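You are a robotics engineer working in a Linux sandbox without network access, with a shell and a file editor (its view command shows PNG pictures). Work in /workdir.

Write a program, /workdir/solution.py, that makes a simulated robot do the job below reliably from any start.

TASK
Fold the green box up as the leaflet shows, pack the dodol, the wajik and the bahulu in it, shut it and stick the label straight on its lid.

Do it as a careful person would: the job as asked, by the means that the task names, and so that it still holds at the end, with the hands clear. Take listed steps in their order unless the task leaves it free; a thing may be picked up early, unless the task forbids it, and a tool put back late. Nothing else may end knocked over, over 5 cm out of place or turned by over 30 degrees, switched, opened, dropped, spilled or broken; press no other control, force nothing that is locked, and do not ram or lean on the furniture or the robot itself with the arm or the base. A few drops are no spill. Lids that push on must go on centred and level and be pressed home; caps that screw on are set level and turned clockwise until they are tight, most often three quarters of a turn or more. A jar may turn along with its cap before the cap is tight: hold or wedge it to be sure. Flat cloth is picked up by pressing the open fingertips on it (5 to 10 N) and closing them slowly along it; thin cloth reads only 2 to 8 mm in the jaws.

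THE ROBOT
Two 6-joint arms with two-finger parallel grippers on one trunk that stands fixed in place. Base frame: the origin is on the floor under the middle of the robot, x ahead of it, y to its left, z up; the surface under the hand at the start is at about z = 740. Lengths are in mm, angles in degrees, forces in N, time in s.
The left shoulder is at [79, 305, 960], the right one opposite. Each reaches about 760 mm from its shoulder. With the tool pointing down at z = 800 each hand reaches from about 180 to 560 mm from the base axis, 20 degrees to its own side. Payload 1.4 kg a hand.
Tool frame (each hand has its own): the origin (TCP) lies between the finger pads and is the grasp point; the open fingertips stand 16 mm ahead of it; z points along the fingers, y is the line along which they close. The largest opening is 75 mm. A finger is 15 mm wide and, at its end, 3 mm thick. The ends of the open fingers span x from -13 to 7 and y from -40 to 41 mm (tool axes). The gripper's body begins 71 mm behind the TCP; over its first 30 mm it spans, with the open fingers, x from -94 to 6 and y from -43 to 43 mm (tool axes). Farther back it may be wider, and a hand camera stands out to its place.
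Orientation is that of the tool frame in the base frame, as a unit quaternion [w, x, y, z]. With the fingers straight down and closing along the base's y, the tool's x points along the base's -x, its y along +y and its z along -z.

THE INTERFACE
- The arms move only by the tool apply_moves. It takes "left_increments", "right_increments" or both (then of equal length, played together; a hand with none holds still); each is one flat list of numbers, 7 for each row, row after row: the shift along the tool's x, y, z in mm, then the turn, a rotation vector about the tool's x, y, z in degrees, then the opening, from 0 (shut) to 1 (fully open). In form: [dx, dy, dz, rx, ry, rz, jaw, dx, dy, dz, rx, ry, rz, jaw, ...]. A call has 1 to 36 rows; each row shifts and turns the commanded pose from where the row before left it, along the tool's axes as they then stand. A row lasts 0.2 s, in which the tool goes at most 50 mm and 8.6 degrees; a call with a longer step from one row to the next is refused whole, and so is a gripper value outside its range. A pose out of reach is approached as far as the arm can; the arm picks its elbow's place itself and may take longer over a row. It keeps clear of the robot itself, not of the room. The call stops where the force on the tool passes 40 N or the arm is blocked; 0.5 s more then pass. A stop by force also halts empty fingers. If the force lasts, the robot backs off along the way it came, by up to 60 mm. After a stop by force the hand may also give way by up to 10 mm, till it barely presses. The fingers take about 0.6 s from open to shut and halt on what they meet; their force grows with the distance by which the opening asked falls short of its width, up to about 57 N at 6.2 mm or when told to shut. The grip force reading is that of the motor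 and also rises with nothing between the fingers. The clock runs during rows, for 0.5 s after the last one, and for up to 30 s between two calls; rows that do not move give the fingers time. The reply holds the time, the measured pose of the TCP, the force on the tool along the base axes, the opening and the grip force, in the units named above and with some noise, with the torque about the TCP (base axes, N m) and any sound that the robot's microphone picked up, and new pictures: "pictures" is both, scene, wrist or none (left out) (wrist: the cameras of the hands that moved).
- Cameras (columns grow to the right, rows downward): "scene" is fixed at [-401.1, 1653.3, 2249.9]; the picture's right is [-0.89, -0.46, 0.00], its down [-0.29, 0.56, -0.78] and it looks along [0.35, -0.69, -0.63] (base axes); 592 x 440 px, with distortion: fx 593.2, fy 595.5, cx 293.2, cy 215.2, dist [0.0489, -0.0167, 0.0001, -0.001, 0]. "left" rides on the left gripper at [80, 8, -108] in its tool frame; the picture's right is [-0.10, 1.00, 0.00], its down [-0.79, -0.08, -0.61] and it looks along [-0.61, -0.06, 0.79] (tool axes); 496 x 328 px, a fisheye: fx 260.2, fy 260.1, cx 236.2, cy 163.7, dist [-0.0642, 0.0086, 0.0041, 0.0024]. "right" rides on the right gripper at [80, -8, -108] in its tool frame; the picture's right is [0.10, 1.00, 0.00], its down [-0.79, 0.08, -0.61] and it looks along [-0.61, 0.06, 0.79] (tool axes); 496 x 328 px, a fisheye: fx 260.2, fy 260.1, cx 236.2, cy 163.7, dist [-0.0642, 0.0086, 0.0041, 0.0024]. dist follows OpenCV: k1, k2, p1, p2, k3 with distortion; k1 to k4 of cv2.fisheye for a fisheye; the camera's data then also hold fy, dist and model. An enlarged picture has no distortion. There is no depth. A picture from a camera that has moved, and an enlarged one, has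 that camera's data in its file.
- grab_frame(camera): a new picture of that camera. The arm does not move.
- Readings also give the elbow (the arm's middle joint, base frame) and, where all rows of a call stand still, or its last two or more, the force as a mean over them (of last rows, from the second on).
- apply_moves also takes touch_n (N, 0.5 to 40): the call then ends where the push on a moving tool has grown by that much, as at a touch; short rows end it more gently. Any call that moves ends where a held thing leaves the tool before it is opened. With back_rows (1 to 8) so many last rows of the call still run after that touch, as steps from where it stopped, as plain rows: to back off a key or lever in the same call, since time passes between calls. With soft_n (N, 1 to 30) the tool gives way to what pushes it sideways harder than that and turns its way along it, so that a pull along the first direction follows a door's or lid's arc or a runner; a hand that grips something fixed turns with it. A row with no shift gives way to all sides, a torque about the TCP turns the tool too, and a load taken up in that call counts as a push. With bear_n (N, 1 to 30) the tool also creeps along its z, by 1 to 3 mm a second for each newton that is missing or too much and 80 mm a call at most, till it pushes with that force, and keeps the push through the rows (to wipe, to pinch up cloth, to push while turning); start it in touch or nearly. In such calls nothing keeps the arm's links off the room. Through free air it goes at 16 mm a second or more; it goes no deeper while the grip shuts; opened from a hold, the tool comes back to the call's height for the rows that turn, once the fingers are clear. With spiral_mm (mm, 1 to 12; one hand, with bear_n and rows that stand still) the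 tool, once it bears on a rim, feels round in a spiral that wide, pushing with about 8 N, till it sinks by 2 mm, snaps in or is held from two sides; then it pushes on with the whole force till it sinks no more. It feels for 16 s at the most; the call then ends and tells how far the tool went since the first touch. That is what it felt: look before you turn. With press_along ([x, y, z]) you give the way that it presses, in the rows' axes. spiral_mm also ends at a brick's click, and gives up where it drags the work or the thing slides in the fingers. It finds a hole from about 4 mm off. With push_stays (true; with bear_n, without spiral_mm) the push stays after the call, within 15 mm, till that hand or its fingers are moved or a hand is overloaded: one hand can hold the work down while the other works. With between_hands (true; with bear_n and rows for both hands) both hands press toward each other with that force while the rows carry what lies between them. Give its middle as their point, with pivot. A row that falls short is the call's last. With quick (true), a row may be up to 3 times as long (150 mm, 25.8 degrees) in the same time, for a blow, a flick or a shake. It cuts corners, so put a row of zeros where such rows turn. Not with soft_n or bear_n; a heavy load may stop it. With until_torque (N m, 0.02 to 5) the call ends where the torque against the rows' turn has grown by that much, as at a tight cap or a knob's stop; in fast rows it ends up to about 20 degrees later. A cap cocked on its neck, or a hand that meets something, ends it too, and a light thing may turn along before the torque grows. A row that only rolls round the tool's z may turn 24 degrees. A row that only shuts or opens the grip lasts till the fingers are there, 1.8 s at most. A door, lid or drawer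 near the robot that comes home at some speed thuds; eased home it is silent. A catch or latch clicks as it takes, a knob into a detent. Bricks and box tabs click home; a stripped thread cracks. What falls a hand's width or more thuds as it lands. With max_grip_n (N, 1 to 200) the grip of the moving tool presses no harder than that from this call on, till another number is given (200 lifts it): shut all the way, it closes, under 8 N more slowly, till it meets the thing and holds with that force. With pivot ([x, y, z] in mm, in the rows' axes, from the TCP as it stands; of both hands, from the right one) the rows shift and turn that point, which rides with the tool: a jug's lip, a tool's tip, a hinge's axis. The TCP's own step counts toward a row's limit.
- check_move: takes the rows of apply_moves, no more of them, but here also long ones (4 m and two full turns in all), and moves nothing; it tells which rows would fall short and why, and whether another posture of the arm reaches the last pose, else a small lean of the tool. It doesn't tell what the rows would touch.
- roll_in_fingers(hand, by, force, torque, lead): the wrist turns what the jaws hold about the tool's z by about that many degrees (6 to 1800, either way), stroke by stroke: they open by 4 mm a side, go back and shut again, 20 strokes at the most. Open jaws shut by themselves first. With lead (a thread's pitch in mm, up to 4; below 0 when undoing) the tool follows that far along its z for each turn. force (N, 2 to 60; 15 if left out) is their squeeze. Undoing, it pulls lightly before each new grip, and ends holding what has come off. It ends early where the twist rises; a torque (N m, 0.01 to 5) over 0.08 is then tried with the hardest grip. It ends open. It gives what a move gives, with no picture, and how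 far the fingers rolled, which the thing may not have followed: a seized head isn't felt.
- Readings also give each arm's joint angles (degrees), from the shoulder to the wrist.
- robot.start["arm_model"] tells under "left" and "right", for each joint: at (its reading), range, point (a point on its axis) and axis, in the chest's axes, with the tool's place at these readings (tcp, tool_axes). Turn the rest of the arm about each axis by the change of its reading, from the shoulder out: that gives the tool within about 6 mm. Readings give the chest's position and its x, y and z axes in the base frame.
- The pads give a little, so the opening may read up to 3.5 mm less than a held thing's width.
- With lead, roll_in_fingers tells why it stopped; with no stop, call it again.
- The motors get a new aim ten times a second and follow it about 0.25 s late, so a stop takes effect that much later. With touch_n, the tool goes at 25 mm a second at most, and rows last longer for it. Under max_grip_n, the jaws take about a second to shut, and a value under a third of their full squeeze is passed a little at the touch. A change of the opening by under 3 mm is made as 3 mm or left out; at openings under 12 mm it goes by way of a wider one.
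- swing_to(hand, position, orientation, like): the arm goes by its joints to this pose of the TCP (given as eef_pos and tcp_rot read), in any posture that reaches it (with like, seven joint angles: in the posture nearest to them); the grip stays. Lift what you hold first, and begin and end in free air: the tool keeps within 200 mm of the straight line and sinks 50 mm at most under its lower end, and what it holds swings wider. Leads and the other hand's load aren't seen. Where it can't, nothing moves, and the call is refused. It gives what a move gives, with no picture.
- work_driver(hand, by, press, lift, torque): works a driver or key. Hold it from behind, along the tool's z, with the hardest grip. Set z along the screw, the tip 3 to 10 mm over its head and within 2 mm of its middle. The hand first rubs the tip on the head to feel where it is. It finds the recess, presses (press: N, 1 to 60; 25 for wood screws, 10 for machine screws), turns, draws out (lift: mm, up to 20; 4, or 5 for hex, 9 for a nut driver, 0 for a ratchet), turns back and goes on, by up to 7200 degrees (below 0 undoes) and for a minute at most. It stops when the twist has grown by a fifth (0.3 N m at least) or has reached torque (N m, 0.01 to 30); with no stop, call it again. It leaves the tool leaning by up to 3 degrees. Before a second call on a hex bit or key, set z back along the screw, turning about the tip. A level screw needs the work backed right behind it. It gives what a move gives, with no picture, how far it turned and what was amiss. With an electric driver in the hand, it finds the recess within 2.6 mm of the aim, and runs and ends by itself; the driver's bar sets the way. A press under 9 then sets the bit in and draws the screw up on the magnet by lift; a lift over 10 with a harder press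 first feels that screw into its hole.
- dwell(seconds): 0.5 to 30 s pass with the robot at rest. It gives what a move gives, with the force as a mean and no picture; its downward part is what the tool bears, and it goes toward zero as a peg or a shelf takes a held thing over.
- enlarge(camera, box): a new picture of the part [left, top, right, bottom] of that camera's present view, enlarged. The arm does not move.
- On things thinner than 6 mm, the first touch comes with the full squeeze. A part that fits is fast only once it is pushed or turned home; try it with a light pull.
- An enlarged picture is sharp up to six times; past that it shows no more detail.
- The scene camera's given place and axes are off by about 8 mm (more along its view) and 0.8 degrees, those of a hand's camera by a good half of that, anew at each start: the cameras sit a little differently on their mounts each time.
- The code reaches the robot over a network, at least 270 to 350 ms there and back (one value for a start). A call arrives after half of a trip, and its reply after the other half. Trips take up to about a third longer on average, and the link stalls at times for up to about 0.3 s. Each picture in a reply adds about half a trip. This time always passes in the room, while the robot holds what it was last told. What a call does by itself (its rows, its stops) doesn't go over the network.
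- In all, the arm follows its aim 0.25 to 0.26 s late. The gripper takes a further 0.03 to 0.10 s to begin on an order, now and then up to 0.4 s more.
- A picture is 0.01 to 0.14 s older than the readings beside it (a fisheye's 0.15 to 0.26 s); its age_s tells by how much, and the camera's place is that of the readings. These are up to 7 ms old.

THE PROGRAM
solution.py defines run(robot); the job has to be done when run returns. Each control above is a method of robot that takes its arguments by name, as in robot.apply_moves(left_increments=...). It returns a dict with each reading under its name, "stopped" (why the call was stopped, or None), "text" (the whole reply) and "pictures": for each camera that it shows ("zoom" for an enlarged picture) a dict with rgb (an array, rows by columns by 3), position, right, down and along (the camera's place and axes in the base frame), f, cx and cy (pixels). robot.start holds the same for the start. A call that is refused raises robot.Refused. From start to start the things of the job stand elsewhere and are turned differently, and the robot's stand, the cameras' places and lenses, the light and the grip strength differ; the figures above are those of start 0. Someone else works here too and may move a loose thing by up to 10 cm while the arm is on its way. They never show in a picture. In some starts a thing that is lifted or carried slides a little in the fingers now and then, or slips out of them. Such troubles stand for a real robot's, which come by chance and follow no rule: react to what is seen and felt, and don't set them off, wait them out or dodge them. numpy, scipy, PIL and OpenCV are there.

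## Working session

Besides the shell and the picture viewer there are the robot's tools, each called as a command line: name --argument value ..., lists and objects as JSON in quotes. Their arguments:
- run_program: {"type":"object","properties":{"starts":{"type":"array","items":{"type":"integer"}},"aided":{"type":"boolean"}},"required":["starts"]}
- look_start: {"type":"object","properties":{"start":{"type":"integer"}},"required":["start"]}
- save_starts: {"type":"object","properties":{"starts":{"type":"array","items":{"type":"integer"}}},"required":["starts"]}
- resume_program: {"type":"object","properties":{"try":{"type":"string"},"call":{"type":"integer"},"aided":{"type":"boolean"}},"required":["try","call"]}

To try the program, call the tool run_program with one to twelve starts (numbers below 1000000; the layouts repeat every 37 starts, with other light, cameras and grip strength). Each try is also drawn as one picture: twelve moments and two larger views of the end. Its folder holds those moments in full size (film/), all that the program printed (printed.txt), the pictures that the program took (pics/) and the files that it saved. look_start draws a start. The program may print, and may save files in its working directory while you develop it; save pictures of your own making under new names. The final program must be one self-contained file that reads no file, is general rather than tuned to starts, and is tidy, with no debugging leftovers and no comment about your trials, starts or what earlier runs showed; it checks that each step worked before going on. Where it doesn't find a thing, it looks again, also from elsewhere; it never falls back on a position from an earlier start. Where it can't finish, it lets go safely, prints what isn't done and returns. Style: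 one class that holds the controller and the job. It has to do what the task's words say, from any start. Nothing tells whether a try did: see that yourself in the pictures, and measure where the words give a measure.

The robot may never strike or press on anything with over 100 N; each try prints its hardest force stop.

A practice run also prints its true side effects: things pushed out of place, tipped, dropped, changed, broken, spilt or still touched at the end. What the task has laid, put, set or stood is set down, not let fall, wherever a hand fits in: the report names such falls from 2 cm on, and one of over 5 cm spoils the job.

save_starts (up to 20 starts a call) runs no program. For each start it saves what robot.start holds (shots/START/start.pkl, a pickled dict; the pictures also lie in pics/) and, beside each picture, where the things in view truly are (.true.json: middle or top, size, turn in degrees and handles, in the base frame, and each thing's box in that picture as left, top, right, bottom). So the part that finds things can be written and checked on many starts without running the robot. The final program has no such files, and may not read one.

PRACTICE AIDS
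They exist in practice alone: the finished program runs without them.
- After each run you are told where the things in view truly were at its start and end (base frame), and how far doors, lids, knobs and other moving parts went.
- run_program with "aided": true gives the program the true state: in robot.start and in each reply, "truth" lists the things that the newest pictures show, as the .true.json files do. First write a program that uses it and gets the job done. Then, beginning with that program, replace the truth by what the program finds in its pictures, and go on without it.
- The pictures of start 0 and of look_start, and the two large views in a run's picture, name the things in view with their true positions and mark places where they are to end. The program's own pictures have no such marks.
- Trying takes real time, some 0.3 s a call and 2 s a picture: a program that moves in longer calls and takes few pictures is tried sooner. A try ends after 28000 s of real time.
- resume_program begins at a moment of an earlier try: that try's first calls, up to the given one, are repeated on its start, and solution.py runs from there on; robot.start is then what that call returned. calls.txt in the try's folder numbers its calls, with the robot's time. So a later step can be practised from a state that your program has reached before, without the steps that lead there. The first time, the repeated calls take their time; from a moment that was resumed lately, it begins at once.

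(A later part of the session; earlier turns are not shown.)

```bash
cd /workdir; sed -n 80,120p ex/x2.py; grep -n "def run" -A16 ex/dev.py; grep -n "^LIMIT\|^STEPS\|^REPEAT" ex/*.py
```

```text
    if not first: start_up(p); checkpoint(p, 0)
    try: stages(p)
    except (Over, Snag) as e: say('END', repr(e))
    p.state('end')
LIMIT, STEPS, REPEAT = 2450, 150, 7.3
def split(s, job, phase, **o):
    ways = job.step.phases[phase]
    for k, w in enumerate(ways): job.step.phases[f'{phase}{k}'] = [w]; s.play(job, f'{phase}{k}', **o)
48:def run(robot):
49-    p = Dev(robot)
50-    try: experiment(p)
51-    except Exception: say(traceback.format_exc())
52-    p.dump()
53-def _begin(s, job):
54-    g = job.step.goals[job.index, 0]
55-    say(f"=== {job.step.title} by {job.hand} t={s.reply['t']} cost {job.cost:.0f} along {g[:3, 2] * 10} box {s.box_places[-1]}", 'to %s' % np.r_[job.way[-1, :2, 3], heading(job.way[-1])] if hasattr(job, 'way') else ''); Packer.begin(s, job)
56-def _play(s, job, phase, scale=1.0, **o):
57-    Packer.play(s, job, phase, scale, **o); s.state(f'{phase} x{scale:.2f}', job.hand, *([job.holder.hand] if job.holder else []))
58-Dev.begin, Dev.play = _begin, _play
59-def _recover(s, e): say('SNAG', e); Packer.recover(s, e)
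60-Dev.recover = _recover
61-def print(*a): pass
ex/x2.py:84:LIMIT, STEPS, REPEAT = 2450, 150, 7.3
ex/x4.py:38:LIMIT = 370
ex/x9.py:1:LIMIT, REPEAT, NOCLICK = 1900, 2.9, 3
```

```bash
cd /workdir; python3 - <<'EOF'
s=open('ex/dev.py').read()
s=s.replace("def run(robot):\n    p = Dev(robot)","def run(robot):\n    if 'truth' not in robot.start and 'err' not in vars(robot): return Packer(robot).work()\n    p = Dev(robot)")
open('ex/dev.py','w').write(s)
s=open('ex/x2.py').read()
s=s.replace("    p.state('end')\n","""    for h in HANDS:
        with suppress(Snag): p.arms[h].load = 0; p.travel(h, shift(0, 0, 60) @ p.arms[h].goal, OPEN); p.park(h)
    p.state('end')
""")
open('ex/x2.py','w').write(s)
EOF
./mk.sh x2; rm -rf src_047; cp -r src src_047; (nohup ./bgdry.sh "0 1 2 3 4 5 6 7 8 9 10 12 13 14 15 16 17 18 19 20 21 22 23 24 25 26" v/out.txt >/dev/null 2>&1 &); cat bgdry.sh
```

```text
#!/bin/bash
cd /workdir; for n in $1; do timeout 1500 nice -n 19 python3 dry.py "[$n]" >> $2 2>&1; done
```

run_program --starts '[27,28,29,30,31,32,33,34,35,36,122,112]' --aided true

```text
start 27: the program ran to its end; ended at 2509 s after 1017 calls; force stops 0; side effects: none; picture: runs/047_start27/film.png
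truly, at the start (base frame, mm): green box middle [458.0, -105.0, 741.0], turned -59.0 degrees; dodol middle [695.0, 125.0, 749.0], turned 39.0 degrees; green box inside top [461.0, -102.0, 743.0], turned -59.0 degrees; wajik middle [552.0, 168.0, 749.0], turned 110.0 degrees; bahulu middle [493.0, 278.0, 749.0], turned -112.0 degrees; label middle [473.0, -409.0, 815.0], turned -90.0 degrees; green box left inner wall middle [354.0, 65.0, 741.0], turned to 0.0 degrees (shut 90.0, open 0.0); green box left wall top middle [372.0, 36.0, 741.0], turned to 0.0 degrees (shut 90.0, open 0.0); green box left outer wall middle [390.0, 6.0, 741.0], turned to -0.0 degrees (shut 90.0, open 0.0); green box left back ear middle [467.0, 41.0, 741.0], turned to 0.0 degrees (shut 90.0, open 0.0); green box left lid wing middle [545.0, 78.0, 741.0], turned to 0.0 degrees (shut 90.0, open 0.0); label feeder middle [516.0, -409.0, 777.0], turned -90.0 degrees; green box left front ear middle [324.0, -47.0, 741.0], turned to -0.0 degrees (shut 90.0, open 0.0); green box back wall middle [531.0, -60.0, 741.0], turned to -0.0 degrees (shut 90.0, open 0.0); green box lid middle [602.0, -16.0, 741.0], turned to -0.0 degrees (shut 90.0, open 0.0); green box right front ear middle [448.0, -250.0, 741.0], turned to -0.0 degrees (shut 90.0, open 0.0)
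truly, at the end (base frame, mm): green box middle [408.0, 142.0, 741.0], turned -95.0 degrees; dodol middle [421.0, 195.0, 752.0], turned 78.0 degrees; green box inside top [412.0, 142.0, 743.0], turned -95.0 degrees; wajik middle [410.0, 83.0, 752.0], turned 91.0 degrees; bahulu middle [418.0, 138.0, 752.0], turned -95.0 degrees; label middle [473.0, -409.0, 815.0], turned -90.0 degrees; green box left inner wall middle [421.0, 285.0, 786.0], turned to 70.6 degrees (shut 90.0, open 0.0); green box left wall top middle [423.0, 303.0, 759.0], turned to 44.9 degrees (shut 90.0, open 0.0); green box left front ear middle [385.0, 247.0, 772.0], turned to 72.7 degrees (shut 90.0, open 0.0); green box left lid wing middle [480.0, 246.0, 856.0], turned to 0.0 degrees (shut 90.0, open 0.0); green box left outer wall middle [420.0, 271.0, 749.0], turned to 13.5 degrees (shut 90.0, open 0.0); green box left back ear middle [454.0, 243.0, 774.0], turned to 66.8 degrees (shut 90.0, open 0.0); label feeder middle [516.0, -409.0, 777.0], turned -90.0 degrees; green box front wall middle [353.0, 147.0, 773.0], turned to 88.2 degrees (shut 90.0, open 0.0); green box tuck flap middle [461.0, 137.0, 935.0], turned to 15.0 degrees (shut 90.0, open 0.0); green box lid middle [470.0, 136.0, 856.0], turned to 9.4 degrees (shut 90.0, open 0.0)
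truly, parts that move: green box left inner wall turns from 90 (shut) to 0 (open) degrees: 0 at the start, 0 to 128 on the way, 70.6 at the end; green box left wall top turns from 90 (shut) to 0 (open) degrees: 0 at the start, -0.2 to 81.6 on the way, 44.9 at the end; green box left outer wall turns from 90 (shut) to 0 (open) degrees: -0 at the start, -0.1 to 91.6 on the way, 13.5 at the end; green box left back ear turns from 90 (shut) to 0 (open) degrees: 0 at the start, -5.1 to 136.1 on the way, 66.8 at the end; green box left lid wing turns from 90 (shut) to 0 (open) degrees: 0 at the start, 0 to 0.1 on the way, 0 at the end; green box left front ear turns from 90 (shut) to 0 (open) degrees: -0 at the start, -6.7 to 127.9 on the way, 72.7 at the end; green box back wall turns from 90 (shut) to 0 (open) degrees: -0 at the start, -0.1 to 143.9 on the way, 81.8 at the end; green box lid turns from 90 (shut) to 0 (open) degrees: -0 at the start, -0.9 to 25.5 on the way, 9.4 at the end

start 28: the program ran to its end; ended at 1929 s after 744 calls; force stops 0; side effects: none; picture: runs/047_start28/film.png
truly, at the start (base frame, mm): green box middle [464.0, 87.0, 741.0], turned 147.0 degrees; dodol middle [583.0, 311.0, 749.0], turned 139.0 degrees; green box inside top [462.0, 83.0, 743.0], turned 147.0 degrees; wajik middle [394.0, 380.0, 749.0], turned -101.0 degrees; bahulu middle [280.0, 326.0, 749.0], turned 43.0 degrees; label middle [462.0, -262.0, 815.0], turned -101.0 degrees; green box right inner wall middle [298.0, 196.0, 741.0], turned to 0.0 degrees (shut 90.0, open 0.0); green box right lid wing middle [279.0, 5.0, 741.0], turned to 0.0 degrees (shut 90.0, open 0.0); green box right wall top middle [327.0, 177.0, 741.0], turned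 to 0.0 degrees (shut 90.0, open 0.0); green box right front ear middle [411.0, 222.0, 741.0], turned to -0.0 degrees (shut 90.0, open 0.0); green box right outer wall middle [356.0, 158.0, 741.0], turned to -0.0 degrees (shut 90.0, open 0.0); green box right back ear middle [319.0, 82.0, 741.0], turned to 0.0 degrees (shut 90.0, open 0.0); green box lid middle [371.0, -55.0, 741.0], turned to -0.0 degrees (shut 90.0, open 0.0); green box tuck flap middle [327.0, -122.0, 741.0], turned to -0.0 degrees (shut 90.0, open 0.0); green box back wall middle [417.0, 15.0, 741.0], turned to -0.0 degrees (shut 90.0, open 0.0); green box left lid wing middle [463.0, -115.0, 741.0], turned to 0.0 degrees (shut 90.0, open 0.0)
truly, at the end (base frame, mm): label middle [352.0, 39.0, 804.0], turned -113.0 degrees; label feeder middle [505.0, -271.0, 777.0], turned -101.0 degrees; green box left wall top middle [391.0, 122.0, 805.0], turned to 76.7 degrees (shut 90.0, open 0.0); green box left outer wall middle [392.0, 125.0, 773.0], turned to 89.7 degrees (shut 90.0, open 0.0); green box left inner wall middle [389.0, 118.0, 775.0], turned to 102.5 degrees (shut 90.0, open 0.0); green box left lid wing middle [387.0, 112.0, 779.0], turned to 95.1 degrees (shut 90.0, open 0.0); green box right wall top middle [315.0, -53.0, 805.0], turned to 79.6 degrees (shut 90.0, open 0.0); green box front wall middle [303.0, 56.0, 773.0], turned to 89.2 degrees (shut 90.0, open 0.0); green box tuck flap middle [306.0, 55.0, 772.0], turned to 88.5 degrees (shut 90.0, open 0.0); green box right outer wall middle [314.0, -56.0, 773.0], turned to 89.6 degrees (shut 90.0, open 0.0); green box right inner wall middle [317.0, -50.0, 775.0], turned to 99.6 degrees (shut 90.0, open 0.0); green box lid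 middle [353.0, 34.0, 802.0], turned to 91.1 degrees (shut 90.0, open 0.0)
truly, parts that move: green box right inner wall turns from 90 (shut) to 0 (open) degrees: 0 at the start, 0 to 139.3 on the way, 99.6 at the end; green box right lid wing turns from 90 (shut) to 0 (open) degrees: 0 at the start, 0 to 152.4 on the way, 90.9 at the end; green box right wall top turns from 90 (shut) to 0 (open) degrees: 0 at the start, -2.7 to 80.3 on the way, 79.6 at the end; green box right front ear turns from 90 (shut) to 0 (open) degrees: -0 at the start, -6.7 to 129.5 on the way, 89.5 at the end; green box right outer wall turns from 90 (shut) to 0 (open) degrees: -0 at the start, -0.3 to 90.5 on the way, 89.6 at the end; green box right back ear turns from 90 (shut) to 0 (open) degrees: 0 at the start, -17.9 to 129.8 on the way, 89.5 at the end; green box lid turns from 90 (shut) to 0 (open) degrees: -0 at the start, -2.7 to 91.4 on the way, 91.1 at the end; green box tuck flap turns from 90 (shut) to 0 (open) degrees: -0 at the start, -16.6 to 155.2 on the way, 88.5 at the end

start 29: the program ran to its end; ended at 2195 s after 847 calls; force stops 0; side effects: none; picture: runs/047_start29/film.png
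truly, at the start (base frame, mm): green box middle [504.0, 35.0, 741.0], turned 132.0 degrees; dodol middle [352.0, 274.0, 749.0], turned -69.0 degrees; green box inside top [501.0, 33.0, 743.0], turned 132.0 degrees; wajik middle [477.0, 346.0, 749.0], turned -67.0 degrees; bahulu middle [339.0, 427.0, 749.0], turned -56.0 degrees; label middle [403.0, -347.0, 815.0], turned -87.0 degrees; label feeder middle [446.0, -345.0, 777.0], turned -87.0 degrees; green box right inner wall middle [369.0, 182.0, 741.0], turned to 0.0 degrees (shut 90.0, open 0.0); green box right wall top middle [393.0, 157.0, 741.0], turned to 0.0 degrees (shut 90.0, open 0.0); green box right outer wall middle [416.0, 131.0, 741.0], turned to -0.0 degrees (shut 90.0, open 0.0); green box right back ear middle [362.0, 66.0, 741.0], turned to 0.0 degrees (shut 90.0, open 0.0); green box right front ear middle [486.0, 180.0, 741.0], turned to -0.0 degrees (shut 90.0, open 0.0); green box tuck flap middle [320.0, -133.0, 741.0], turned to -0.0 degrees (shut 90.0, open 0.0); green box left lid wing middle [453.0, -160.0, 741.0], turned to 0.0 degrees (shut 90.0, open 0.0); green box right lid wing middle [304.0, 2.0, 741.0], turned to 0.0 degrees (shut 90.0, open 0.0); green box lid middle [379.0, -79.0, 741.0], turned to -0.0 degrees (shut 90.0, open 0.0)
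truly, at the end (base frame, mm): label middle [406.0, 43.0, 804.0], turned 56.0 degrees; label feeder middle [446.0, -345.0, 777.0], turned -87.0 degrees; green box left wall top middle [470.0, 130.0, 805.0], turned to 76.1 degrees (shut 90.0, open 0.0); green box front wall middle [370.0, 84.0, 773.0], turned to 89.2 degrees (shut 90.0, open 0.0); green box left outer wall middle [472.0, 133.0, 773.0], turned to 89.7 degrees (shut 90.0, open 0.0); green box tuck flap middle [373.0, 83.0, 772.0], turned to 88.2 degrees (shut 90.0, open 0.0); green box left inner wall middle [468.0, 127.0, 775.0], turned to 103.1 degrees (shut 90.0, open 0.0); green box left lid wing middle [466.0, 122.0, 779.0], turned to 92.3 degrees (shut 90.0, open 0.0); green box lid middle [415.0, 52.0, 802.0], turned to 91.3 degrees (shut 90.0, open 0.0); green box right wall top middle [359.0, -25.0, 805.0], turned to 85.3 degrees (shut 90.0, open 0.0); green box right outer wall middle [357.0, -28.0, 773.0], turned to 89.6 degrees (shut 90.0, open 0.0); green box right inner wall middle [361.0, -22.0, 774.0], turned to 94.1 degrees (shut 90.0, open 0.0); green box right lid wing middle [365.0, -19.0, 779.0], turned to 90.3 degrees (shut 90.0, open 0.0)
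truly, parts that move: green box right inner wall turns from 90 (shut) to 0 (open) degrees: 0 at the start, 0 to 123.7 on the way, 94.1 at the end; green box right wall top turns from 90 (shut) to 0 (open) degrees: 0 at the start, -2.8 to 88.9 on the way, 85.3 at the end; green box right outer wall turns from 90 (shut) to 0 (open) degrees: -0 at the start, -0.1 to 90.5 on the way, 89.6 at the end; green box right back ear turns from 90 (shut) to 0 (open) degrees: 0 at the start, -7.8 to 126.8 on the way, 89.5 at the end; green box right front ear turns from 90 (shut) to 0 (open) degrees: -0 at the start, -12 to 127.9 on the way, 89.5 at the end; green box tuck flap turns from 90 (shut) to 0 (open) degrees: -0 at the start, -15.8 to 128.3 on the way, 88.2 at the end; green box left lid wing turns from 90 (shut) to 0 (open) degrees: 0 at the start, -0.3 to 155.2 on the way, 92.3 at the end; green box right lid wing turns from 90 (shut) to 0 (open) degrees: 0 at the start, -1 to 153.5 on the way, 90.3 at the end

start 30: the program ran to its end; ended at 1947 s after 742 calls; force stops 0; side effects: none; picture: runs/047_start30/film.png
truly, at the start (base frame, mm): green box middle [467.0, 6.0, 741.0], turned -138.0 degrees; dodol middle [586.0, 275.0, 749.0], turned -73.0 degrees; green box inside top [469.0, 3.0, 743.0], turned -138.0 degrees; wajik middle [405.0, 204.0, 749.0], turned -126.0 degrees; bahulu middle [467.0, 399.0, 749.0], turned 116.0 degrees; label middle [413.0, -373.0, 815.0], turned -78.0 degrees; green box right wall top middle [344.0, -104.0, 741.0], turned to 0.0 degrees (shut 90.0, open 0.0); green box right inner wall middle [318.0, -127.0, 741.0], turned to 0.0 degrees (shut 90.0, open 0.0); green box right outer wall middle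 [370.0, -80.0, 741.0], turned to -0.0 degrees (shut 90.0, open 0.0); green box right front ear middle [322.0, -10.0, 741.0], turned to -0.0 degrees (shut 90.0, open 0.0); green box right back ear middle [434.0, -136.0, 741.0], turned to 0.0 degrees (shut 90.0, open 0.0); green box front wall middle [410.0, 70.0, 741.0], turned to 0.0 degrees (shut 90.0, open 0.0); green box left front ear middle [499.0, 148.0, 741.0], turned to -0.0 degrees (shut 90.0, open 0.0); green box right lid wing middle [498.0, -194.0, 741.0], turned to 0.0 degrees (shut 90.0, open 0.0); green box back wall middle [524.0, -57.0, 741.0], turned to -0.0 degrees (shut 90.0, open 0.0); green box left outer wall middle [563.0, 93.0, 741.0], turned to -0.0 degrees (shut 90.0, open 0.0)
truly, at the end (base frame, mm): green box middle [420.0, 38.0, 741.0], turned -131.0 degrees; label middle [412.0, 37.0, 804.0], turned 51.0 degrees; label feeder middle [455.0, -364.0, 777.0], turned -78.0 degrees; green box left wall top middle [482.0, 110.0, 805.0], turned to 74.8 degrees (shut 90.0, open 0.0); green box front wall middle [378.0, 73.0, 773.0], turned to 89.2 degrees (shut 90.0, open 0.0); green box tuck flap middle [381.0, 71.0, 772.0], turned to 88.8 degrees (shut 90.0, open 0.0); green box left outer wall middle [484.0, 112.0, 773.0], turned to 89.8 degrees (shut 90.0, open 0.0); green box left inner wall middle [479.0, 107.0, 775.0], turned to 104.3 degrees (shut 90.0, open 0.0); green box left lid wing middle [476.0, 102.0, 779.0], turned to 93.4 degrees (shut 90.0, open 0.0); green box right wall top middle [358.0, -35.0, 805.0], turned to 89.2 degrees (shut 90.0, open 0.0); green box right outer wall middle [356.0, -37.0, 773.0], turned to 89.6 degrees (shut 90.0, open 0.0); green box lid middle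 [420.0, 37.0, 802.0], turned to 91.0 degrees (shut 90.0, open 0.0); green box right inner wall middle [360.0, -32.0, 774.0], turned to 90.1 degrees (shut 90.0, open 0.0); green box right lid wing middle [364.0, -29.0, 779.0], turned to 90.7 degrees (shut 90.0, open 0.0)
truly, parts that move: green box right wall top turns from 90 (shut) to 0 (open) degrees: 0 at the start, -2.9 to 90.2 on the way, 89.2 at the end; green box right inner wall turns from 90 (shut) to 0 (open) degrees: 0 at the start, -0.1 to 139.9 on the way, 90.1 at the end; green box right outer wall turns from 90 (shut) to 0 (open) degrees: -0 at the start, -3.7 to 90.5 on the way, 89.6 at the end; green box right front ear turns from 90 (shut) to 0 (open) degrees: -0 at the start, -11.4 to 131.4 on the way, 89.5 at the end; green box right back ear turns from 90 (shut) to 0 (open) degrees: 0 at the start, -22.1 to 125.3 on the way, 89.5 at the end; green box front wall turns from 90 (shut) to 0 (open) degrees: 0 at the start, 0 to 141.9 on the way, 89.2 at the end; green box left front ear turns from 90 (shut) to 0 (open) degrees: -0 at the start, -11.4 to 127.6 on the way, 89.5 at the end; green box right lid wing turns from 90 (shut) to 0 (open) degrees: 0 at the start, -8.4 to 151.9 on the way, 90.7 at the end

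start 31: the program ran to its end; ended at 2385 s after 962 calls; force stops 0; side effects: none; picture: runs/047_start31/film.png
truly, at the start (base frame, mm): green box middle [424.0, -59.0, 741.0], turned 156.0 degrees; dodol middle [585.0, 231.0, 749.0], turned 0.0 degrees; green box inside top [422.0, -62.0, 743.0], turned 156.0 degrees; wajik middle [307.0, 257.0, 749.0], turned 84.0 degrees; bahulu middle [478.0, 294.0, 749.0], turned 177.0 degrees; label middle [512.0, -429.0, 815.0], turned -55.0 degrees; green box right front ear middle [348.0, 66.0, 741.0], turned to -0.0 degrees (shut 90.0, open 0.0); green box right wall top middle [273.0, 7.0, 741.0], turned to -0.0 degrees (shut 90.0, open 0.0); green box front wall middle [458.0, 19.0, 741.0], turned to 0.0 degrees (shut 90.0, open 0.0); green box right outer wall middle [305.0, -7.0, 741.0], turned to -0.0 degrees (shut 90.0, open 0.0); green box right inner wall middle [241.0, 21.0, 741.0], turned to -0.0 degrees (shut 90.0, open 0.0); label feeder middle [547.0, -405.0, 777.0], turned -55.0 degrees; green box tuck flap middle [324.0, -288.0, 741.0], turned to -0.0 degrees (shut 90.0, open 0.0); green box left lid wing middle [457.0, -258.0, 741.0], turned to 0.0 degrees (shut 90.0, open 0.0); green box right back ear middle [281.0, -89.0, 741.0], turned to 0.0 degrees (shut 90.0, open 0.0); green box lid middle [356.0, -214.0, 741.0], turned to -0.0 degrees (shut 90.0, open 0.0)
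truly, at the end (base frame, mm): label middle [399.0, -89.0, 804.0], turned -58.0 degrees; green box right front ear middle [421.0, -191.0, 772.0], turned to 89.5 degrees (shut 90.0, open 0.0); label feeder middle [547.0, -405.0, 777.0], turned -55.0 degrees; green box right wall top middle [447.0, -175.0, 805.0], turned to 83.7 degrees (shut 90.0, open 0.0); green box right outer wall middle [448.0, -178.0, 773.0], turned to 89.6 degrees (shut 90.0, open 0.0); green box right inner wall middle [444.0, -172.0, 774.0], turned to 95.6 degrees (shut 90.0, open 0.0); green box right lid wing middle [443.0, -167.0, 779.0], turned to 90.0 degrees (shut 90.0, open 0.0); green box front wall middle [349.0, -124.0, 773.0], turned to 89.2 degrees (shut 90.0, open 0.0); green box tuck flap middle [352.0, -122.0, 772.0], turned to 88.6 degrees (shut 90.0, open 0.0); green box lid middle [395.0, -95.0, 802.0], turned to 91.3 degrees (shut 90.0, open 0.0); green box back wall middle [440.0, -66.0, 773.0], turned to 91.2 degrees (shut 90.0, open 0.0); green box left wall top middle [344.0, -15.0, 805.0], turned to 74.9 degrees (shut 90.0, open 0.0); green box left lid wing middle [349.0, -22.0, 779.0], turned to 91.7 degrees (shut 90.0, open 0.0); green box left inner wall middle [346.0, -18.0, 775.0], turned to 104.2 degrees (shut 90.0, open 0.0)
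truly, parts that move: green box right front ear turns from 90 (shut) to 0 (open) degrees: -0 at the start, -6.7 to 132 on the way, 89.5 at the end; green box right wall top turns from 90 (shut) to 0 (open) degrees: -0 at the start, -2.9 to 84.9 on the way, 83.7 at the end; green box front wall turns from 90 (shut) to 0 (open) degrees: 0 at the start, 0 to 139.4 on the way, 89.2 at the end; green box right outer wall turns from 90 (shut) to 0 (open) degrees: -0 at the start, -0.1 to 90.5 on the way, 89.6 at the end; green box right inner wall turns from 90 (shut) to 0 (open) degrees: -0 at the start, -0.6 to 139.5 on the way, 95.6 at the end; green box tuck flap turns from 90 (shut) to 0 (open) degrees: -0 at the start, -13.9 to 150.9 on the way, 88.6 at the end; green box left lid wing turns from 90 (shut) to 0 (open) degrees: 0 at the start, 0 to 153.5 on the way, 91.7 at the end; green box right back ear turns from 90 (shut) to 0 (open) degrees: 0 at the start, -1.1 to 129.6 on the way, 89.5 at the end

start 32: the program ran to its end; ended at 1801 s after 709 calls; force stops 1, the hardest at 40 N; side effects: none; picture: runs/047_start32/film.png
truly, at the start (base frame, mm): green box middle [364.0, -32.0, 741.0], turned -40.0 degrees; dodol middle [452.0, 390.0, 749.0], turned -85.0 degrees; green box inside top [367.0, -29.0, 743.0], turned -40.0 degrees; wajik middle [323.0, 233.0, 749.0], turned 130.0 degrees; bahulu middle [581.0, 277.0, 749.0], turned 128.0 degrees; label middle [354.0, -377.0, 815.0], turned -101.0 degrees; green box left front ear middle [219.0, -20.0, 741.0], turned to -0.0 degrees (shut 90.0, open 0.0); green box front wall middle [309.0, -97.0, 741.0], turned to 0.0 degrees (shut 90.0, open 0.0); green box left outer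 wall middle [265.0, 52.0, 741.0], turned to -0.0 degrees (shut 90.0, open 0.0); green box left wall top middle [238.0, 74.0, 741.0], turned to -0.0 degrees (shut 90.0, open 0.0); green box left inner wall middle [212.0, 96.0, 741.0], turned to -0.0 degrees (shut 90.0, open 0.0); green box left back ear middle [327.0, 109.0, 741.0], turned to 0.0 degrees (shut 90.0, open 0.0); green box back wall middle [419.0, 34.0, 741.0], turned to -0.0 degrees (shut 90.0, open 0.0); green box right front ear middle [401.0, -173.0, 741.0], turned to -0.0 degrees (shut 90.0, open 0.0); green box right outer wall middle [464.0, -116.0, 741.0], turned to -0.0 degrees (shut 90.0, open 0.0); green box right wall top middle [490.0, -138.0, 741.0], turned to 0.0 degrees (shut 90.0, open 0.0)
truly, at the end (base frame, mm): green box middle [398.0, -65.0, 741.0], turned -56.0 degrees; label middle [401.0, -64.0, 804.0], turned -57.0 degrees; label feeder middle [396.0, -385.0, 777.0], turned -101.0 degrees; green box right wall top middle [450.0, -145.0, 805.0], turned to 88.3 degrees (shut 90.0, open 0.0); green box right outer wall middle [452.0, -148.0, 773.0], turned to 89.6 degrees (shut 90.0, open 0.0); green box right inner wall middle [448.0, -142.0, 774.0], turned to 91.0 degrees (shut 90.0, open 0.0); green box right lid wing middle [446.0, -137.0, 779.0], turned to 92.4 degrees (shut 90.0, open 0.0); green box front wall middle [353.0, -96.0, 773.0], turned to 89.2 degrees (shut 90.0, open 0.0); green box tuck flap middle [355.0, -94.0, 772.0], turned to 88.2 degrees (shut 90.0, open 0.0); green box lid middle [398.0, -65.0, 802.0], turned to 91.4 degrees (shut 90.0, open 0.0); green box left wall top middle [345.0, 14.0, 805.0], turned to 75.4 degrees (shut 90.0, open 0.0); green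 box left outer wall middle [343.0, 17.0, 773.0], turned to 89.7 degrees (shut 90.0, open 0.0); green box left inner wall middle [347.0, 11.0, 775.0], turned to 103.7 degrees (shut 90.0, open 0.0); green box left lid wing middle [351.0, 8.0, 779.0], turned to 89.1 degrees (shut 90.0, open 0.0)
truly, parts that move: green box left front ear turns from 90 (shut) to 0 (open) degrees: -0 at the start, -8.5 to 126.7 on the way, 89.5 at the end; green box front wall turns from 90 (shut) to 0 (open) degrees: 0 at the start, 0 to 140.5 on the way, 89.2 at the end; green box left outer wall turns from 90 (shut) to 0 (open) degrees: -0 at the start, -0.1 to 90.5 on the way, 89.7 at the end; green box left wall top turns from 90 (shut) to 0 (open) degrees: -0 at the start, -0.8 to 80.5 on the way, 75.4 at the end; green box left inner wall turns from 90 (shut) to 0 (open) degrees: -0 at the start, -0.1 to 127.7 on the way, 103.7 at the end; green box left back ear turns from 90 (shut) to 0 (open) degrees: 0 at the start, -19.8 to 133 on the way, 89.5 at the end; green box back wall turns from 90 (shut) to 0 (open) degrees: -0 at the start, -0.1 to 144.9 on the way, 91.2 at the end; green box right front ear turns from 90 (shut) to 0 (open) degrees: -0 at the start, -8.5 to 132.3 on the way, 89.5 at the end

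start 33: the program ran to its end; ended at 1939 s after 756 calls; force stops 1, the hardest at 40 N; side effects: none; picture: runs/047_start33/film.png
truly, at the start (base frame, mm): green box middle [313.0, 31.0, 741.0], turned -114.0 degrees; dodol middle [535.0, 294.0, 749.0], turned 134.0 degrees; green box inside top [317.0, 29.0, 743.0], turned -114.0 degrees; wajik middle [245.0, 340.0, 749.0], turned 178.0 degrees; bahulu middle [352.0, 494.0, 749.0], turned 102.0 degrees; label middle [434.0, -247.0, 815.0], turned -62.0 degrees; green box front wall middle [235.0, 65.0, 741.0], turned to 0.0 degrees (shut 90.0, open 0.0); green box right outer wall middle [261.0, -88.0, 741.0], turned to -0.0 degrees (shut 90.0, open 0.0); green box right front ear middle [188.0, -44.0, 741.0], turned to -0.0 degrees (shut 90.0, open 0.0); green box back wall middle [391.0, -4.0, 741.0], turned to -0.0 degrees (shut 90.0, open 0.0); green box right wall top middle [247.0, -120.0, 741.0], turned to 0.0 degrees (shut 90.0, open 0.0); green box right back ear middle [342.0, -112.0, 741.0], turned to 0.0 degrees (shut 90.0, open 0.0); green box left inner wall middle [393.0, 213.0, 741.0], turned to 0.0 degrees (shut 90.0, open 0.0); green box right inner wall middle [233.0, -151.0, 741.0], turned to 0.0 degrees (shut 90.0, open 0.0); green box left front ear middle [284.0, 173.0, 741.0], turned to -0.0 degrees (shut 90.0, open 0.0); green box left outer wall middle [365.0, 150.0, 741.0], turned to -0.0 degrees (shut 90.0, open 0.0)
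truly, at the end (base frame, mm): green box middle [401.0, 80.0, 741.0], turned -136.0 degrees; label middle [394.0, 83.0, 804.0], turned 46.0 degrees; label feeder middle [472.0, -227.0, 777.0], turned -62.0 degrees; green box front wall middle [363.0, 119.0, 773.0], turned to 89.3 degrees (shut 90.0, open 0.0); green box tuck flap middle [365.0, 117.0, 772.0], turned to 89.2 degrees (shut 90.0, open 0.0); green box left wall top middle [469.0, 146.0, 805.0], turned to 79.3 degrees (shut 90.0, open 0.0); green box left lid wing middle [464.0, 140.0, 779.0], turned to 90.4 degrees (shut 90.0, open 0.0); green box left inner wall middle [466.0, 144.0, 775.0], turned to 99.9 degrees (shut 90.0, open 0.0); green box left outer wall middle [471.0, 149.0, 773.0], turned to 89.7 degrees (shut 90.0, open 0.0); green box lid middle [401.0, 80.0, 802.0], turned to 91.1 degrees (shut 90.0, open 0.0); green box right wall top middle [332.0, 14.0, 805.0], turned to 75.2 degrees (shut 90.0, open 0.0); green box right lid wing middle [340.0, 20.0, 779.0], turned to 93.4 degrees (shut 90.0, open 0.0); green box right inner wall middle [335.0, 17.0, 775.0], turned to 104.0 degrees (shut 90.0, open 0.0); green box right outer wall middle [330.0, 12.0, 773.0], turned to 89.7 degrees (shut 90.0, open 0.0); green box back wall middle [438.0, 42.0, 773.0], turned to 91.1 degrees (shut 90.0, open 0.0)
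truly, parts that move: green box front wall turns from 90 (shut) to 0 (open) degrees: 0 at the start, 0 to 140 on the way, 89.3 at the end; green box right outer wall turns from 90 (shut) to 0 (open) degrees: -0 at the start, -0.1 to 90.6 on the way, 89.7 at the end; green box right front ear turns from 90 (shut) to 0 (open) degrees: -0 at the start, -7.4 to 125.3 on the way, 89.5 at the end; green box back wall turns from 90 (shut) to 0 (open) degrees: -0 at the start, -0 to 143.1 on the way, 91.1 at the end; green box right wall top turns from 90 (shut) to 0 (open) degrees: 0 at the start, -1.3 to 80.5 on the way, 75.2 at the end; green box right back ear turns from 90 (shut) to 0 (open) degrees: 0 at the start, -14.6 to 130.4 on the way, 89.5 at the end; green box left inner wall turns from 90 (shut) to 0 (open) degrees: 0 at the start, -0.1 to 139.3 on the way, 99.9 at the end; green box right inner wall turns from 90 (shut) to 0 (open) degrees: 0 at the start, 0 to 127.2 on the way, 104 at the end

start 34: the program ran to its end; ended at 1335 s after 517 calls; force stops 0; side effects: none; picture: runs/047_start34/film.png
truly, at the start (base frame, mm): green box middle [432.0, 36.0, 741.0], turned -21.0 degrees; dodol middle [405.0, 379.0, 749.0], turned -92.0 degrees; green box inside top [433.0, 40.0, 743.0], turned -21.0 degrees; wajik middle [543.0, 425.0, 749.0], turned -111.0 degrees; bahulu middle [294.0, 485.0, 749.0], turned -21.0 degrees; label middle [454.0, -240.0, 815.0], turned -101.0 degrees; green box left lid wing middle [391.0, 234.0, 741.0], turned to 0.0 degrees (shut 90.0, open 0.0); label feeder middle [496.0, -247.0, 777.0], turned -101.0 degrees; green box left back ear middle [352.0, 158.0, 741.0], turned to 0.0 degrees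 (shut 90.0, open 0.0); green box lid middle [493.0, 194.0, 741.0], turned to -0.0 degrees (shut 90.0, open 0.0); green box left inner wall middle [246.0, 108.0, 741.0], turned to -0.0 degrees (shut 90.0, open 0.0); green box left wall top middle [278.0, 96.0, 741.0], turned to -0.0 degrees (shut 90.0, open 0.0); green box tuck flap middle [523.0, 269.0, 741.0], turned to -0.0 degrees (shut 90.0, open 0.0); green box left outer wall middle [311.0, 83.0, 741.0], turned to -0.0 degrees (shut 90.0, open 0.0); green box back wall middle [463.0, 116.0, 741.0], turned to -0.0 degrees (shut 90.0, open 0.0); green box left front ear middle [291.0, 1.0, 741.0], turned to -0.0 degrees (shut 90.0, open 0.0)
truly, at the end (base frame, mm): green box middle [398.0, 5.0, 742.0], turned -13.0 degrees; dodol middle [405.0, 379.0, 749.0], turned -92.0 degrees; green box inside top [399.0, 9.0, 743.0], turned -13.0 degrees; wajik middle [543.0, 425.0, 749.0], turned -111.0 degrees; bahulu middle [294.0, 485.0, 749.0], turned -21.0 degrees; label middle [454.0, -240.0, 815.0], turned -101.0 degrees; label feeder middle [496.0, -247.0, 777.0], turned -101.0 degrees; green box left lid wing middle [303.0, 79.0, 856.0], turned to 1.1 degrees (shut 90.0, open 0.0); green box tuck flap middle [411.0, 60.0, 932.0], turned to -39.2 degrees (shut 90.0, open 0.0); green box left inner wall middle [251.0, 40.0, 823.0], turned to 33.3 degrees (shut 90.0, open 0.0); green box lid middle [410.0, 54.0, 856.0], turned to 13.4 degrees (shut 90.0, open 0.0); green box left back ear middle [310.0, 59.0, 773.0], turned to 81.9 degrees (shut 90.0, open 0.0); green box left wall top middle [258.0, 38.0, 790.0], turned to -0.1 degrees (shut 90.0, open 0.0); green box front wall middle [385.0, -51.0, 773.0],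 turned to 84.1 degrees (shut 90.0, open 0.0); green box back wall middle [411.0, 60.0, 773.0], turned to 85.4 degrees (shut 90.0, open 0.0); green box left outer wall middle [281.0, 33.0, 765.0], turned to 47.1 degrees (shut 90.0, open 0.0)
truly, parts that move: green box left lid wing turns from 90 (shut) to 0 (open) degrees: 0 at the start, 0 to 1.2 on the way, 1.1 at the end; green box left back ear turns from 90 (shut) to 0 (open) degrees: 0 at the start, -16.2 to 129.8 on the way, 81.9 at the end; green box lid turns from 90 (shut) to 0 (open) degrees: -0 at the start, -6.9 to 27.6 on the way, 13.4 at the end; green box left inner wall turns from 90 (shut) to 0 (open) degrees: -0 at the start, -0 to 75.9 on the way, 33.3 at the end; green box left wall top turns from 90 (shut) to 0 (open) degrees: -0 at the start, -0.1 to 13 on the way, -0.1 at the end; green box tuck flap turns from 90 (shut) to 0 (open) degrees: -0 at the start, -39.8 to 51.4 on the way, -39.2 at the end; green box left outer wall turns from 90 (shut) to 0 (open) degrees: -0 at the start, -0.5 to 92.1 on the way, 47.1 at the end; green box back wall turns from 90 (shut) to 0 (open) degrees: -0 at the start, -0 to 143.6 on the way, 85.4 at the end

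start 35: the program ran to its end; ended at 1780 s after 707 calls; force stops 1, the hardest at 41 N; side effects: none; picture: runs/047_start35/film.png
truly, at the start (base frame, mm): green box middle [536.0, -85.0, 741.0], turned 40.0 degrees; dodol middle [534.0, 210.0, 749.0], turned 130.0 degrees; green box inside top [533.0, -82.0, 743.0], turned 40.0 degrees; wajik middle [348.0, 163.0, 749.0], turned -40.0 degrees; bahulu middle [396.0, 319.0, 749.0], turned -19.0 degrees; label middle [427.0, -439.0, 815.0], turned -103.0 degrees; green box tuck flap middle [374.0, 105.0, 741.0], turned to -0.0 degrees (shut 90.0, open 0.0); green box lid middle [426.0, 44.0, 741.0], turned to -0.0 degrees (shut 90.0, open 0.0); green box right lid wing middle [510.0, 116.0, 741.0], turned to 0.0 degrees (shut 90.0, open 0.0); green box left lid wing middle [342.0, -27.0, 741.0], turned to 0.0 degrees (shut 90.0, open 0.0); label feeder middle [469.0, -448.0, 777.0], turned -103.0 degrees; green box back wall middle [480.0, -20.0, 741.0], turned to -0.0 degrees (shut 90.0, open 0.0); green box right back ear middle [572.0, 56.0, 741.0], turned to 0.0 degrees (shut 90.0, open 0.0); green box left back ear middle [391.0, -98.0, 741.0], turned to 0.0 degrees (shut 90.0, open 0.0); green box left inner wall middle [384.0, -214.0, 741.0], turned to 0.0 degrees (shut 90.0, open 0.0); green box right outer wall middle [635.0, -1.0, 741.0], turned to -0.0 degrees (shut 90.0, open 0.0)
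truly, at the end (base frame, mm): green box middle [411.0, -40.0, 741.0], turned -51.0 degrees; green box inside top [414.0, -38.0, 743.0], turned -51.0 degrees; label middle [411.0, -42.0, 804.0], turned -51.0 degrees; label feeder middle [469.0, -449.0, 777.0], turned -103.0 degrees; green box right wall top middle [471.0, -115.0, 805.0], turned to 80.3 degrees (shut 90.0, open 0.0); green box front wall middle [369.0, -74.0, 773.0], turned to 89.3 degrees (shut 90.0, open 0.0); green box tuck flap middle [371.0, -73.0, 772.0], turned to 88.2 degrees (shut 90.0, open 0.0); green box right outer wall middle [473.0, -117.0, 773.0], turned to 89.6 degrees (shut 90.0, open 0.0); green box right inner wall middle [468.0, -112.0, 775.0], turned to 98.9 degrees (shut 90.0, open 0.0); green box right lid wing middle [466.0, -107.0, 779.0], turned to 92.4 degrees (shut 90.0, open 0.0); green box left wall top middle [352.0, 34.0, 805.0], turned to 75.1 degrees (shut 90.0, open 0.0); green box left outer wall middle [349.0, 36.0, 773.0], turned to 89.7 degrees (shut 90.0, open 0.0); green box left inner wall middle [354.0, 31.0, 775.0], turned to 104.0 degrees (shut 90.0, open 0.0); green box left lid wing middle [358.0, 28.0, 779.0], turned to 90.7 degrees (shut 90.0, open 0.0); green box lid middle [411.0, -40.0, 802.0], turned to 91.4 degrees (shut 90.0, open 0.0)
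truly, parts that move: green box tuck flap turns from 90 (shut) to 0 (open) degrees: -0 at the start, -14.6 to 136.8 on the way, 88.2 at the end; green box lid turns from 90 (shut) to 0 (open) degrees: -0 at the start, -2.6 to 91.5 on the way, 91.4 at the end; green box right lid wing turns from 90 (shut) to 0 (open) degrees: 0 at the start, 0 to 157.1 on the way, 92.4 at the end; green box left lid wing turns from 90 (shut) to 0 (open) degrees: 0 at the start, 0 to 151.7 on the way, 90.7 at the end; green box back wall turns from 90 (shut) to 0 (open) degrees: -0 at the start, -0.1 to 148.6 on the way, 91.1 at the end; green box right back ear turns from 90 (shut) to 0 (open) degrees: 0 at the start, -29.3 to 132.9 on the way, 89.5 at the end; green box left back ear turns from 90 (shut) to 0 (open) degrees: 0 at the start, -13.8 to 130.2 on the way, 89.5 at the end; green box left inner wall turns from 90 (shut) to 0 (open) degrees: 0 at the start, -0.2 to 127.7 on the way, 104 at the end

start 36: the program ran to its end; ended at 2007 s after 800 calls; force stops 1, the hardest at 40 N; side effects: none; picture: runs/047_start36/film.png
truly, at the start (base frame, mm): green box middle [480.0, -22.0, 741.0], turned -118.0 degrees; dodol middle [680.0, 271.0, 749.0], turned -88.0 degrees; green box inside top [483.0, -24.0, 743.0], turned -118.0 degrees; wajik middle [627.0, 359.0, 749.0], turned -76.0 degrees; bahulu middle [441.0, 401.0, 749.0], turned 73.0 degrees; label middle [529.0, -317.0, 815.0], turned -111.0 degrees; green box right front ear middle [350.0, -87.0, 741.0], turned to -0.0 degrees (shut 90.0, open 0.0); green box right outer wall middle [419.0, -137.0, 741.0], turned to -0.0 degrees (shut 90.0, open 0.0); green box right wall top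 middle [403.0, -168.0, 741.0], turned to 0.0 degrees (shut 90.0, open 0.0); green box right inner wall middle [387.0, -198.0, 741.0], turned to 0.0 degrees (shut 90.0, open 0.0); green box front wall middle [405.0, 18.0, 741.0], turned to 0.0 degrees (shut 90.0, open 0.0); green box left front ear middle [461.0, 122.0, 741.0], turned to -0.0 degrees (shut 90.0, open 0.0); green box right back ear middle [499.0, -166.0, 741.0], turned to 0.0 degrees (shut 90.0, open 0.0); green box back wall middle [556.0, -62.0, 741.0], turned to -0.0 degrees (shut 90.0, open 0.0); green box left inner wall middle [573.0, 154.0, 741.0], turned to 0.0 degrees (shut 90.0, open 0.0); green box left outer wall middle [541.0, 93.0, 741.0], turned to -0.0 degrees (shut 90.0, open 0.0)
truly, at the end (base frame, mm): green box middle [386.0, 85.0, 741.0], turned -120.0 degrees; label middle [388.0, 84.0, 804.0], turned -121.0 degrees; green box left front ear middle [406.0, 183.0, 772.0], turned to 89.5 degrees (shut 90.0, open 0.0); green box left wall top middle [433.0, 168.0, 805.0], turned to 77.7 degrees (shut 90.0, open 0.0); green box left outer wall middle [434.0, 171.0, 773.0], turned to 89.7 degrees (shut 90.0, open 0.0); green box left inner wall middle [431.0, 165.0, 775.0], turned to 101.5 degrees (shut 90.0, open 0.0); green box left lid wing middle [429.0, 160.0, 779.0], turned to 91.8 degrees (shut 90.0, open 0.0); green box front wall middle [338.0, 112.0, 773.0], turned to 89.3 degrees (shut 90.0, open 0.0); green box tuck flap middle [341.0, 111.0, 772.0], turned to 88.3 degrees (shut 90.0, open 0.0); label feeder middle [569.0, -332.0, 777.0], turned -111.0 degrees; green box lid middle [386.0, 85.0, 802.0], turned to 91.4 degrees (shut 90.0, open 0.0); green box back wall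 middle [432.0, 59.0, 773.0], turned to 91.1 degrees (shut 90.0, open 0.0); green box right wall top middle [339.0, 3.0, 805.0], turned to 82.7 degrees (shut 90.0, open 0.0); green box right lid wing middle [344.0, 10.0, 779.0], turned to 92.1 degrees (shut 90.0, open 0.0); green box right inner wall middle [340.0, 6.0, 774.0], turned to 96.6 degrees (shut 90.0, open 0.0)
truly, parts that move: green box right front ear turns from 90 (shut) to 0 (open) degrees: -0 at the start, -6.5 to 127 on the way, 89.5 at the end; green box right outer wall turns from 90 (shut) to 0 (open) degrees: -0 at the start, -0.1 to 90.5 on the way, 89.6 at the end; green box right wall top turns from 90 (shut) to 0 (open) degrees: 0 at the start, -2.7 to 83.5 on the way, 82.7 at the end; green box right inner wall turns from 90 (shut) to 0 (open) degrees: 0 at the start, -0.2 to 139.6 on the way, 96.6 at the end; green box front wall turns from 90 (shut) to 0 (open) degrees: 0 at the start, 0 to 139.2 on the way, 89.3 at the end; green box left front ear turns from 90 (shut) to 0 (open) degrees: -0 at the start, -6.5 to 128.9 on the way, 89.5 at the end; green box right back ear turns from 90 (shut) to 0 (open) degrees: 0 at the start, -7.6 to 132.4 on the way, 89.5 at the end; green box back wall turns from 90 (shut) to 0 (open) degrees: -0 at the start, -0.1 to 144.8 on the way, 91.1 at the end

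start 122: the program ran to its end; ended at 2520 s after 1233 calls; force stops 0; side effects: none; picture: runs/047_start122/film.png
truly, at the start (base frame, mm): green box middle [369.0, 140.0, 741.0], turned -171.0 degrees; dodol middle [607.0, 324.0, 749.0], turned 45.0 degrees; green box inside top [369.0, 136.0, 743.0], turned -171.0 degrees; wajik middle [220.0, 339.0, 749.0], turned -152.0 degrees; bahulu middle [440.0, 397.0, 749.0], turned -84.0 degrees; label middle [254.0, -271.0, 815.0], turned -84.0 degrees; green box right back ear middle [265.0, 38.0, 741.0], turned to 0.0 degrees (shut 90.0, open 0.0); green box right lid wing middle [288.0, -45.0, 741.0], turned to 0.0 degrees (shut 90.0, open 0.0); green box right outer wall middle [240.0, 119.0, 741.0], turned to -0.0 degrees (shut 90.0, open 0.0); green box back wall middle [383.0, 56.0, 741.0], turned to -0.0 degrees (shut 90.0, open 0.0); green box right wall top middle [206.0, 113.0, 741.0], turned to 0.0 degrees (shut 90.0, open 0.0); green box right inner wall middle [172.0, 107.0, 741.0], turned to 0.0 degrees (shut 90.0, open 0.0); green box lid middle [396.0, -27.0, 741.0], turned to -0.0 degrees (shut 90.0, open 0.0); green box right front ear middle [238.0, 204.0, 741.0], turned to -0.0 degrees (shut 90.0, open 0.0); green box tuck flap middle [410.0, -106.0, 741.0], turned to -0.0 degrees (shut 90.0, open 0.0); green box front wall middle [354.0, 224.0, 741.0], turned to 0.0 degrees (shut 90.0, open 0.0)
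truly, at the end (base frame, mm): green box middle [369.0, 93.0, 741.0], turned -115.0 degrees; label middle [276.0, -271.0, 815.0], turned -94.0 degrees; label feeder middle [298.0, -266.0, 777.0], turned -84.0 degrees; green box left wall top middle [409.0, 180.0, 805.0], turned to 78.4 degrees (shut 90.0, open 0.0); green box left outer wall middle [411.0, 183.0, 773.0], turned to 89.7 degrees (shut 90.0, open 0.0); green box tuck flap middle [323.0, 115.0, 794.0], turned to 98.8 degrees (shut 90.0, open 0.0); green box front wall middle [320.0, 116.0, 773.0], turned to 89.3 degrees (shut 90.0, open 0.0); green box lid middle [370.0, 93.0, 814.0], turned to 79.0 degrees (shut 90.0, open 0.0); green box back wall middle [418.0, 71.0, 773.0], turned to 91.1 degrees (shut 90.0, open 0.0); green box right lid wing middle [330.0, 16.0, 791.0], turned to 91.0 degrees (shut 90.0, open 0.0); green box right wall top middle [329.0, 7.0, 805.0], turned to 85.2 degrees (shut 90.0, open 0.0); green box right inner wall middle [331.0, 10.0, 774.0], turned to 94.1 degrees (shut 90.0, open 0.0)
truly, parts that move: green box right back ear turns from 90 (shut) to 0 (open) degrees: 0 at the start, -14.3 to 132.3 on the way, 89.5 at the end; green box right lid wing turns from 90 (shut) to 0 (open) degrees: 0 at the start, -0.8 to 155.1 on the way, 91 at the end; green box right outer wall turns from 90 (shut) to 0 (open) degrees: -0 at the start, -0.1 to 90.5 on the way, 89.6 at the end; green box back wall turns from 90 (shut) to 0 (open) degrees: -0 at the start, -0 to 143 on the way, 91.1 at the end; green box right wall top turns from 90 (shut) to 0 (open) degrees: 0 at the start, -1.2 to 86.5 on the way, 85.2 at the end; green box right inner wall turns from 90 (shut) to 0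 (open) degrees: 0 at the start, -0.2 to 139.2 on the way, 94.1 at the end; green box lid turns from 90 (shut) to 0 (open) degrees: -0 at the start, -2.4 to 91.4 on the way, 79 at the end; green box right front ear turns from 90 (shut) to 0 (open) degrees: -0 at the start, -13 to 131.6 on the way, 89.5 at the end

start 112: the program ran to its end; ended at 1684 s after 594 calls; force stops 0; side effects: none; picture: runs/047_start112/film.png
truly, at the start (base frame, mm): green box middle [222.0, 133.0, 741.0], turned -87.0 degrees; dodol middle [528.0, 363.0, 749.0], turned -94.0 degrees; green box inside top [226.0, 133.0, 743.0], turned -87.0 degrees; wajik middle [393.0, 349.0, 749.0], turned 90.0 degrees; bahulu middle [381.0, 437.0, 749.0], turned -22.0 degrees; label middle [340.0, -264.0, 815.0], turned -61.0 degrees; green box right back ear middle [312.0, 19.0, 741.0], turned to 0.0 degrees (shut 90.0, open 0.0); green box right outer wall middle [229.0, 3.0, 741.0], turned to -0.0 degrees (shut 90.0, open 0.0); green box left inner wall middle [212.0, 332.0, 741.0], turned to 0.0 degrees (shut 90.0, open 0.0); green box left back ear middle [300.0, 256.0, 741.0], turned to 0.0 degrees (shut 90.0, open 0.0); green box right wall top middle [231.0, -31.0, 741.0], turned to 0.0 degrees (shut 90.0, open 0.0); green box left wall top middle [214.0, 298.0, 741.0], turned to 0.0 degrees (shut 90.0, open 0.0); green box left outer wall middle [216.0, 263.0, 741.0], turned to -0.0 degrees (shut 90.0, open 0.0); green box back wall middle [308.0, 138.0, 741.0], turned to -0.0 degrees (shut 90.0, open 0.0); green box right inner wall middle [232.0, -66.0, 741.0], turned to 0.0 degrees (shut 90.0, open 0.0); green box right front ear middle [144.0, 10.0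, 741.0], turned to -0.0 degrees (shut 90.0, open 0.0)
truly, at the end (base frame, mm): green box middle [332.0, 164.0, 741.0], turned -127.0 degrees; dodol middle [528.0, 363.0, 749.0], turned -94.0 degrees; green box inside top [335.0, 162.0, 743.0], turned -127.0 degrees; wajik middle [393.0, 349.0, 749.0], turned 90.0 degrees; bahulu middle [381.0, 437.0, 749.0], turned -22.0 degrees; label middle [340.0, -264.0, 815.0], turned -61.0 degrees; green box left inner wall middle [401.0, 256.0, 809.0], turned to 73.6 degrees (shut 90.0, open 0.0); green box left front ear middle [364.0, 264.0, 774.0], turned to 79.7 degrees (shut 90.0, open 0.0); green box left wall top middle [417.0, 277.0, 791.0], turned to 30.5 degrees (shut 90.0, open 0.0); green box left outer wall middle [404.0, 260.0, 765.0], turned to 47.5 degrees (shut 90.0, open 0.0); green box left lid wing middle [441.0, 216.0, 856.0], turned to 30.5 degrees (shut 90.0, open 0.0); green box front wall middle [286.0, 199.0, 772.0], turned to 82.8 degrees (shut 90.0, open 0.0); label feeder middle [378.0, -244.0, 777.0], turned -61.0 degrees; green box left back ear middle [422.0, 222.0, 776.0], turned to 75.6 degrees (shut 90.0, open 0.0); green box tuck flap middle [385.0, 124.0, 936.0], turned to 5.8 degrees (shut 90.0, open 0.0); green box lid middle [386.0, 123.0, 856.0], turned to 10.8 degrees (shut 90.0, open 0.0)
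truly, parts that move: green box right back ear turns from 90 (shut) to 0 (open) degrees: 0 at the start, -5.9 to 128.6 on the way, 75.5 at the end; green box right outer wall turns from 90 (shut) to 0 (open) degrees: -0 at the start, -1.4 to 16.5 on the way, 1.5 at the end; green box left inner wall turns from 90 (shut) to 0 (open) degrees: 0 at the start, -0.1 to 124.8 on the way, 73.6 at the end; green box left back ear turns from 90 (shut) to 0 (open) degrees: 0 at the start, -5.9 to 125.6 on the way, 75.6 at the end; green box right wall top turns from 90 (shut) to 0 (open) degrees: 0 at the start, -0.4 to 1.8 on the way, 0.3 at the end; green box left wall top turns from 90 (shut) to 0 (open) degrees: 0 at the start, -0.7 to 55.2 on the way, 30.5 at the end; green box left outer wall turns from 90 (shut) to 0 (open) degrees: -0 at the start, -0.2 to 95 on the way, 47.5 at the end; green box back wall turns from 90 (shut) to 0 (open) degrees: -0 at the start, -0 to 138.6 on the way, 78.1 at the end
```

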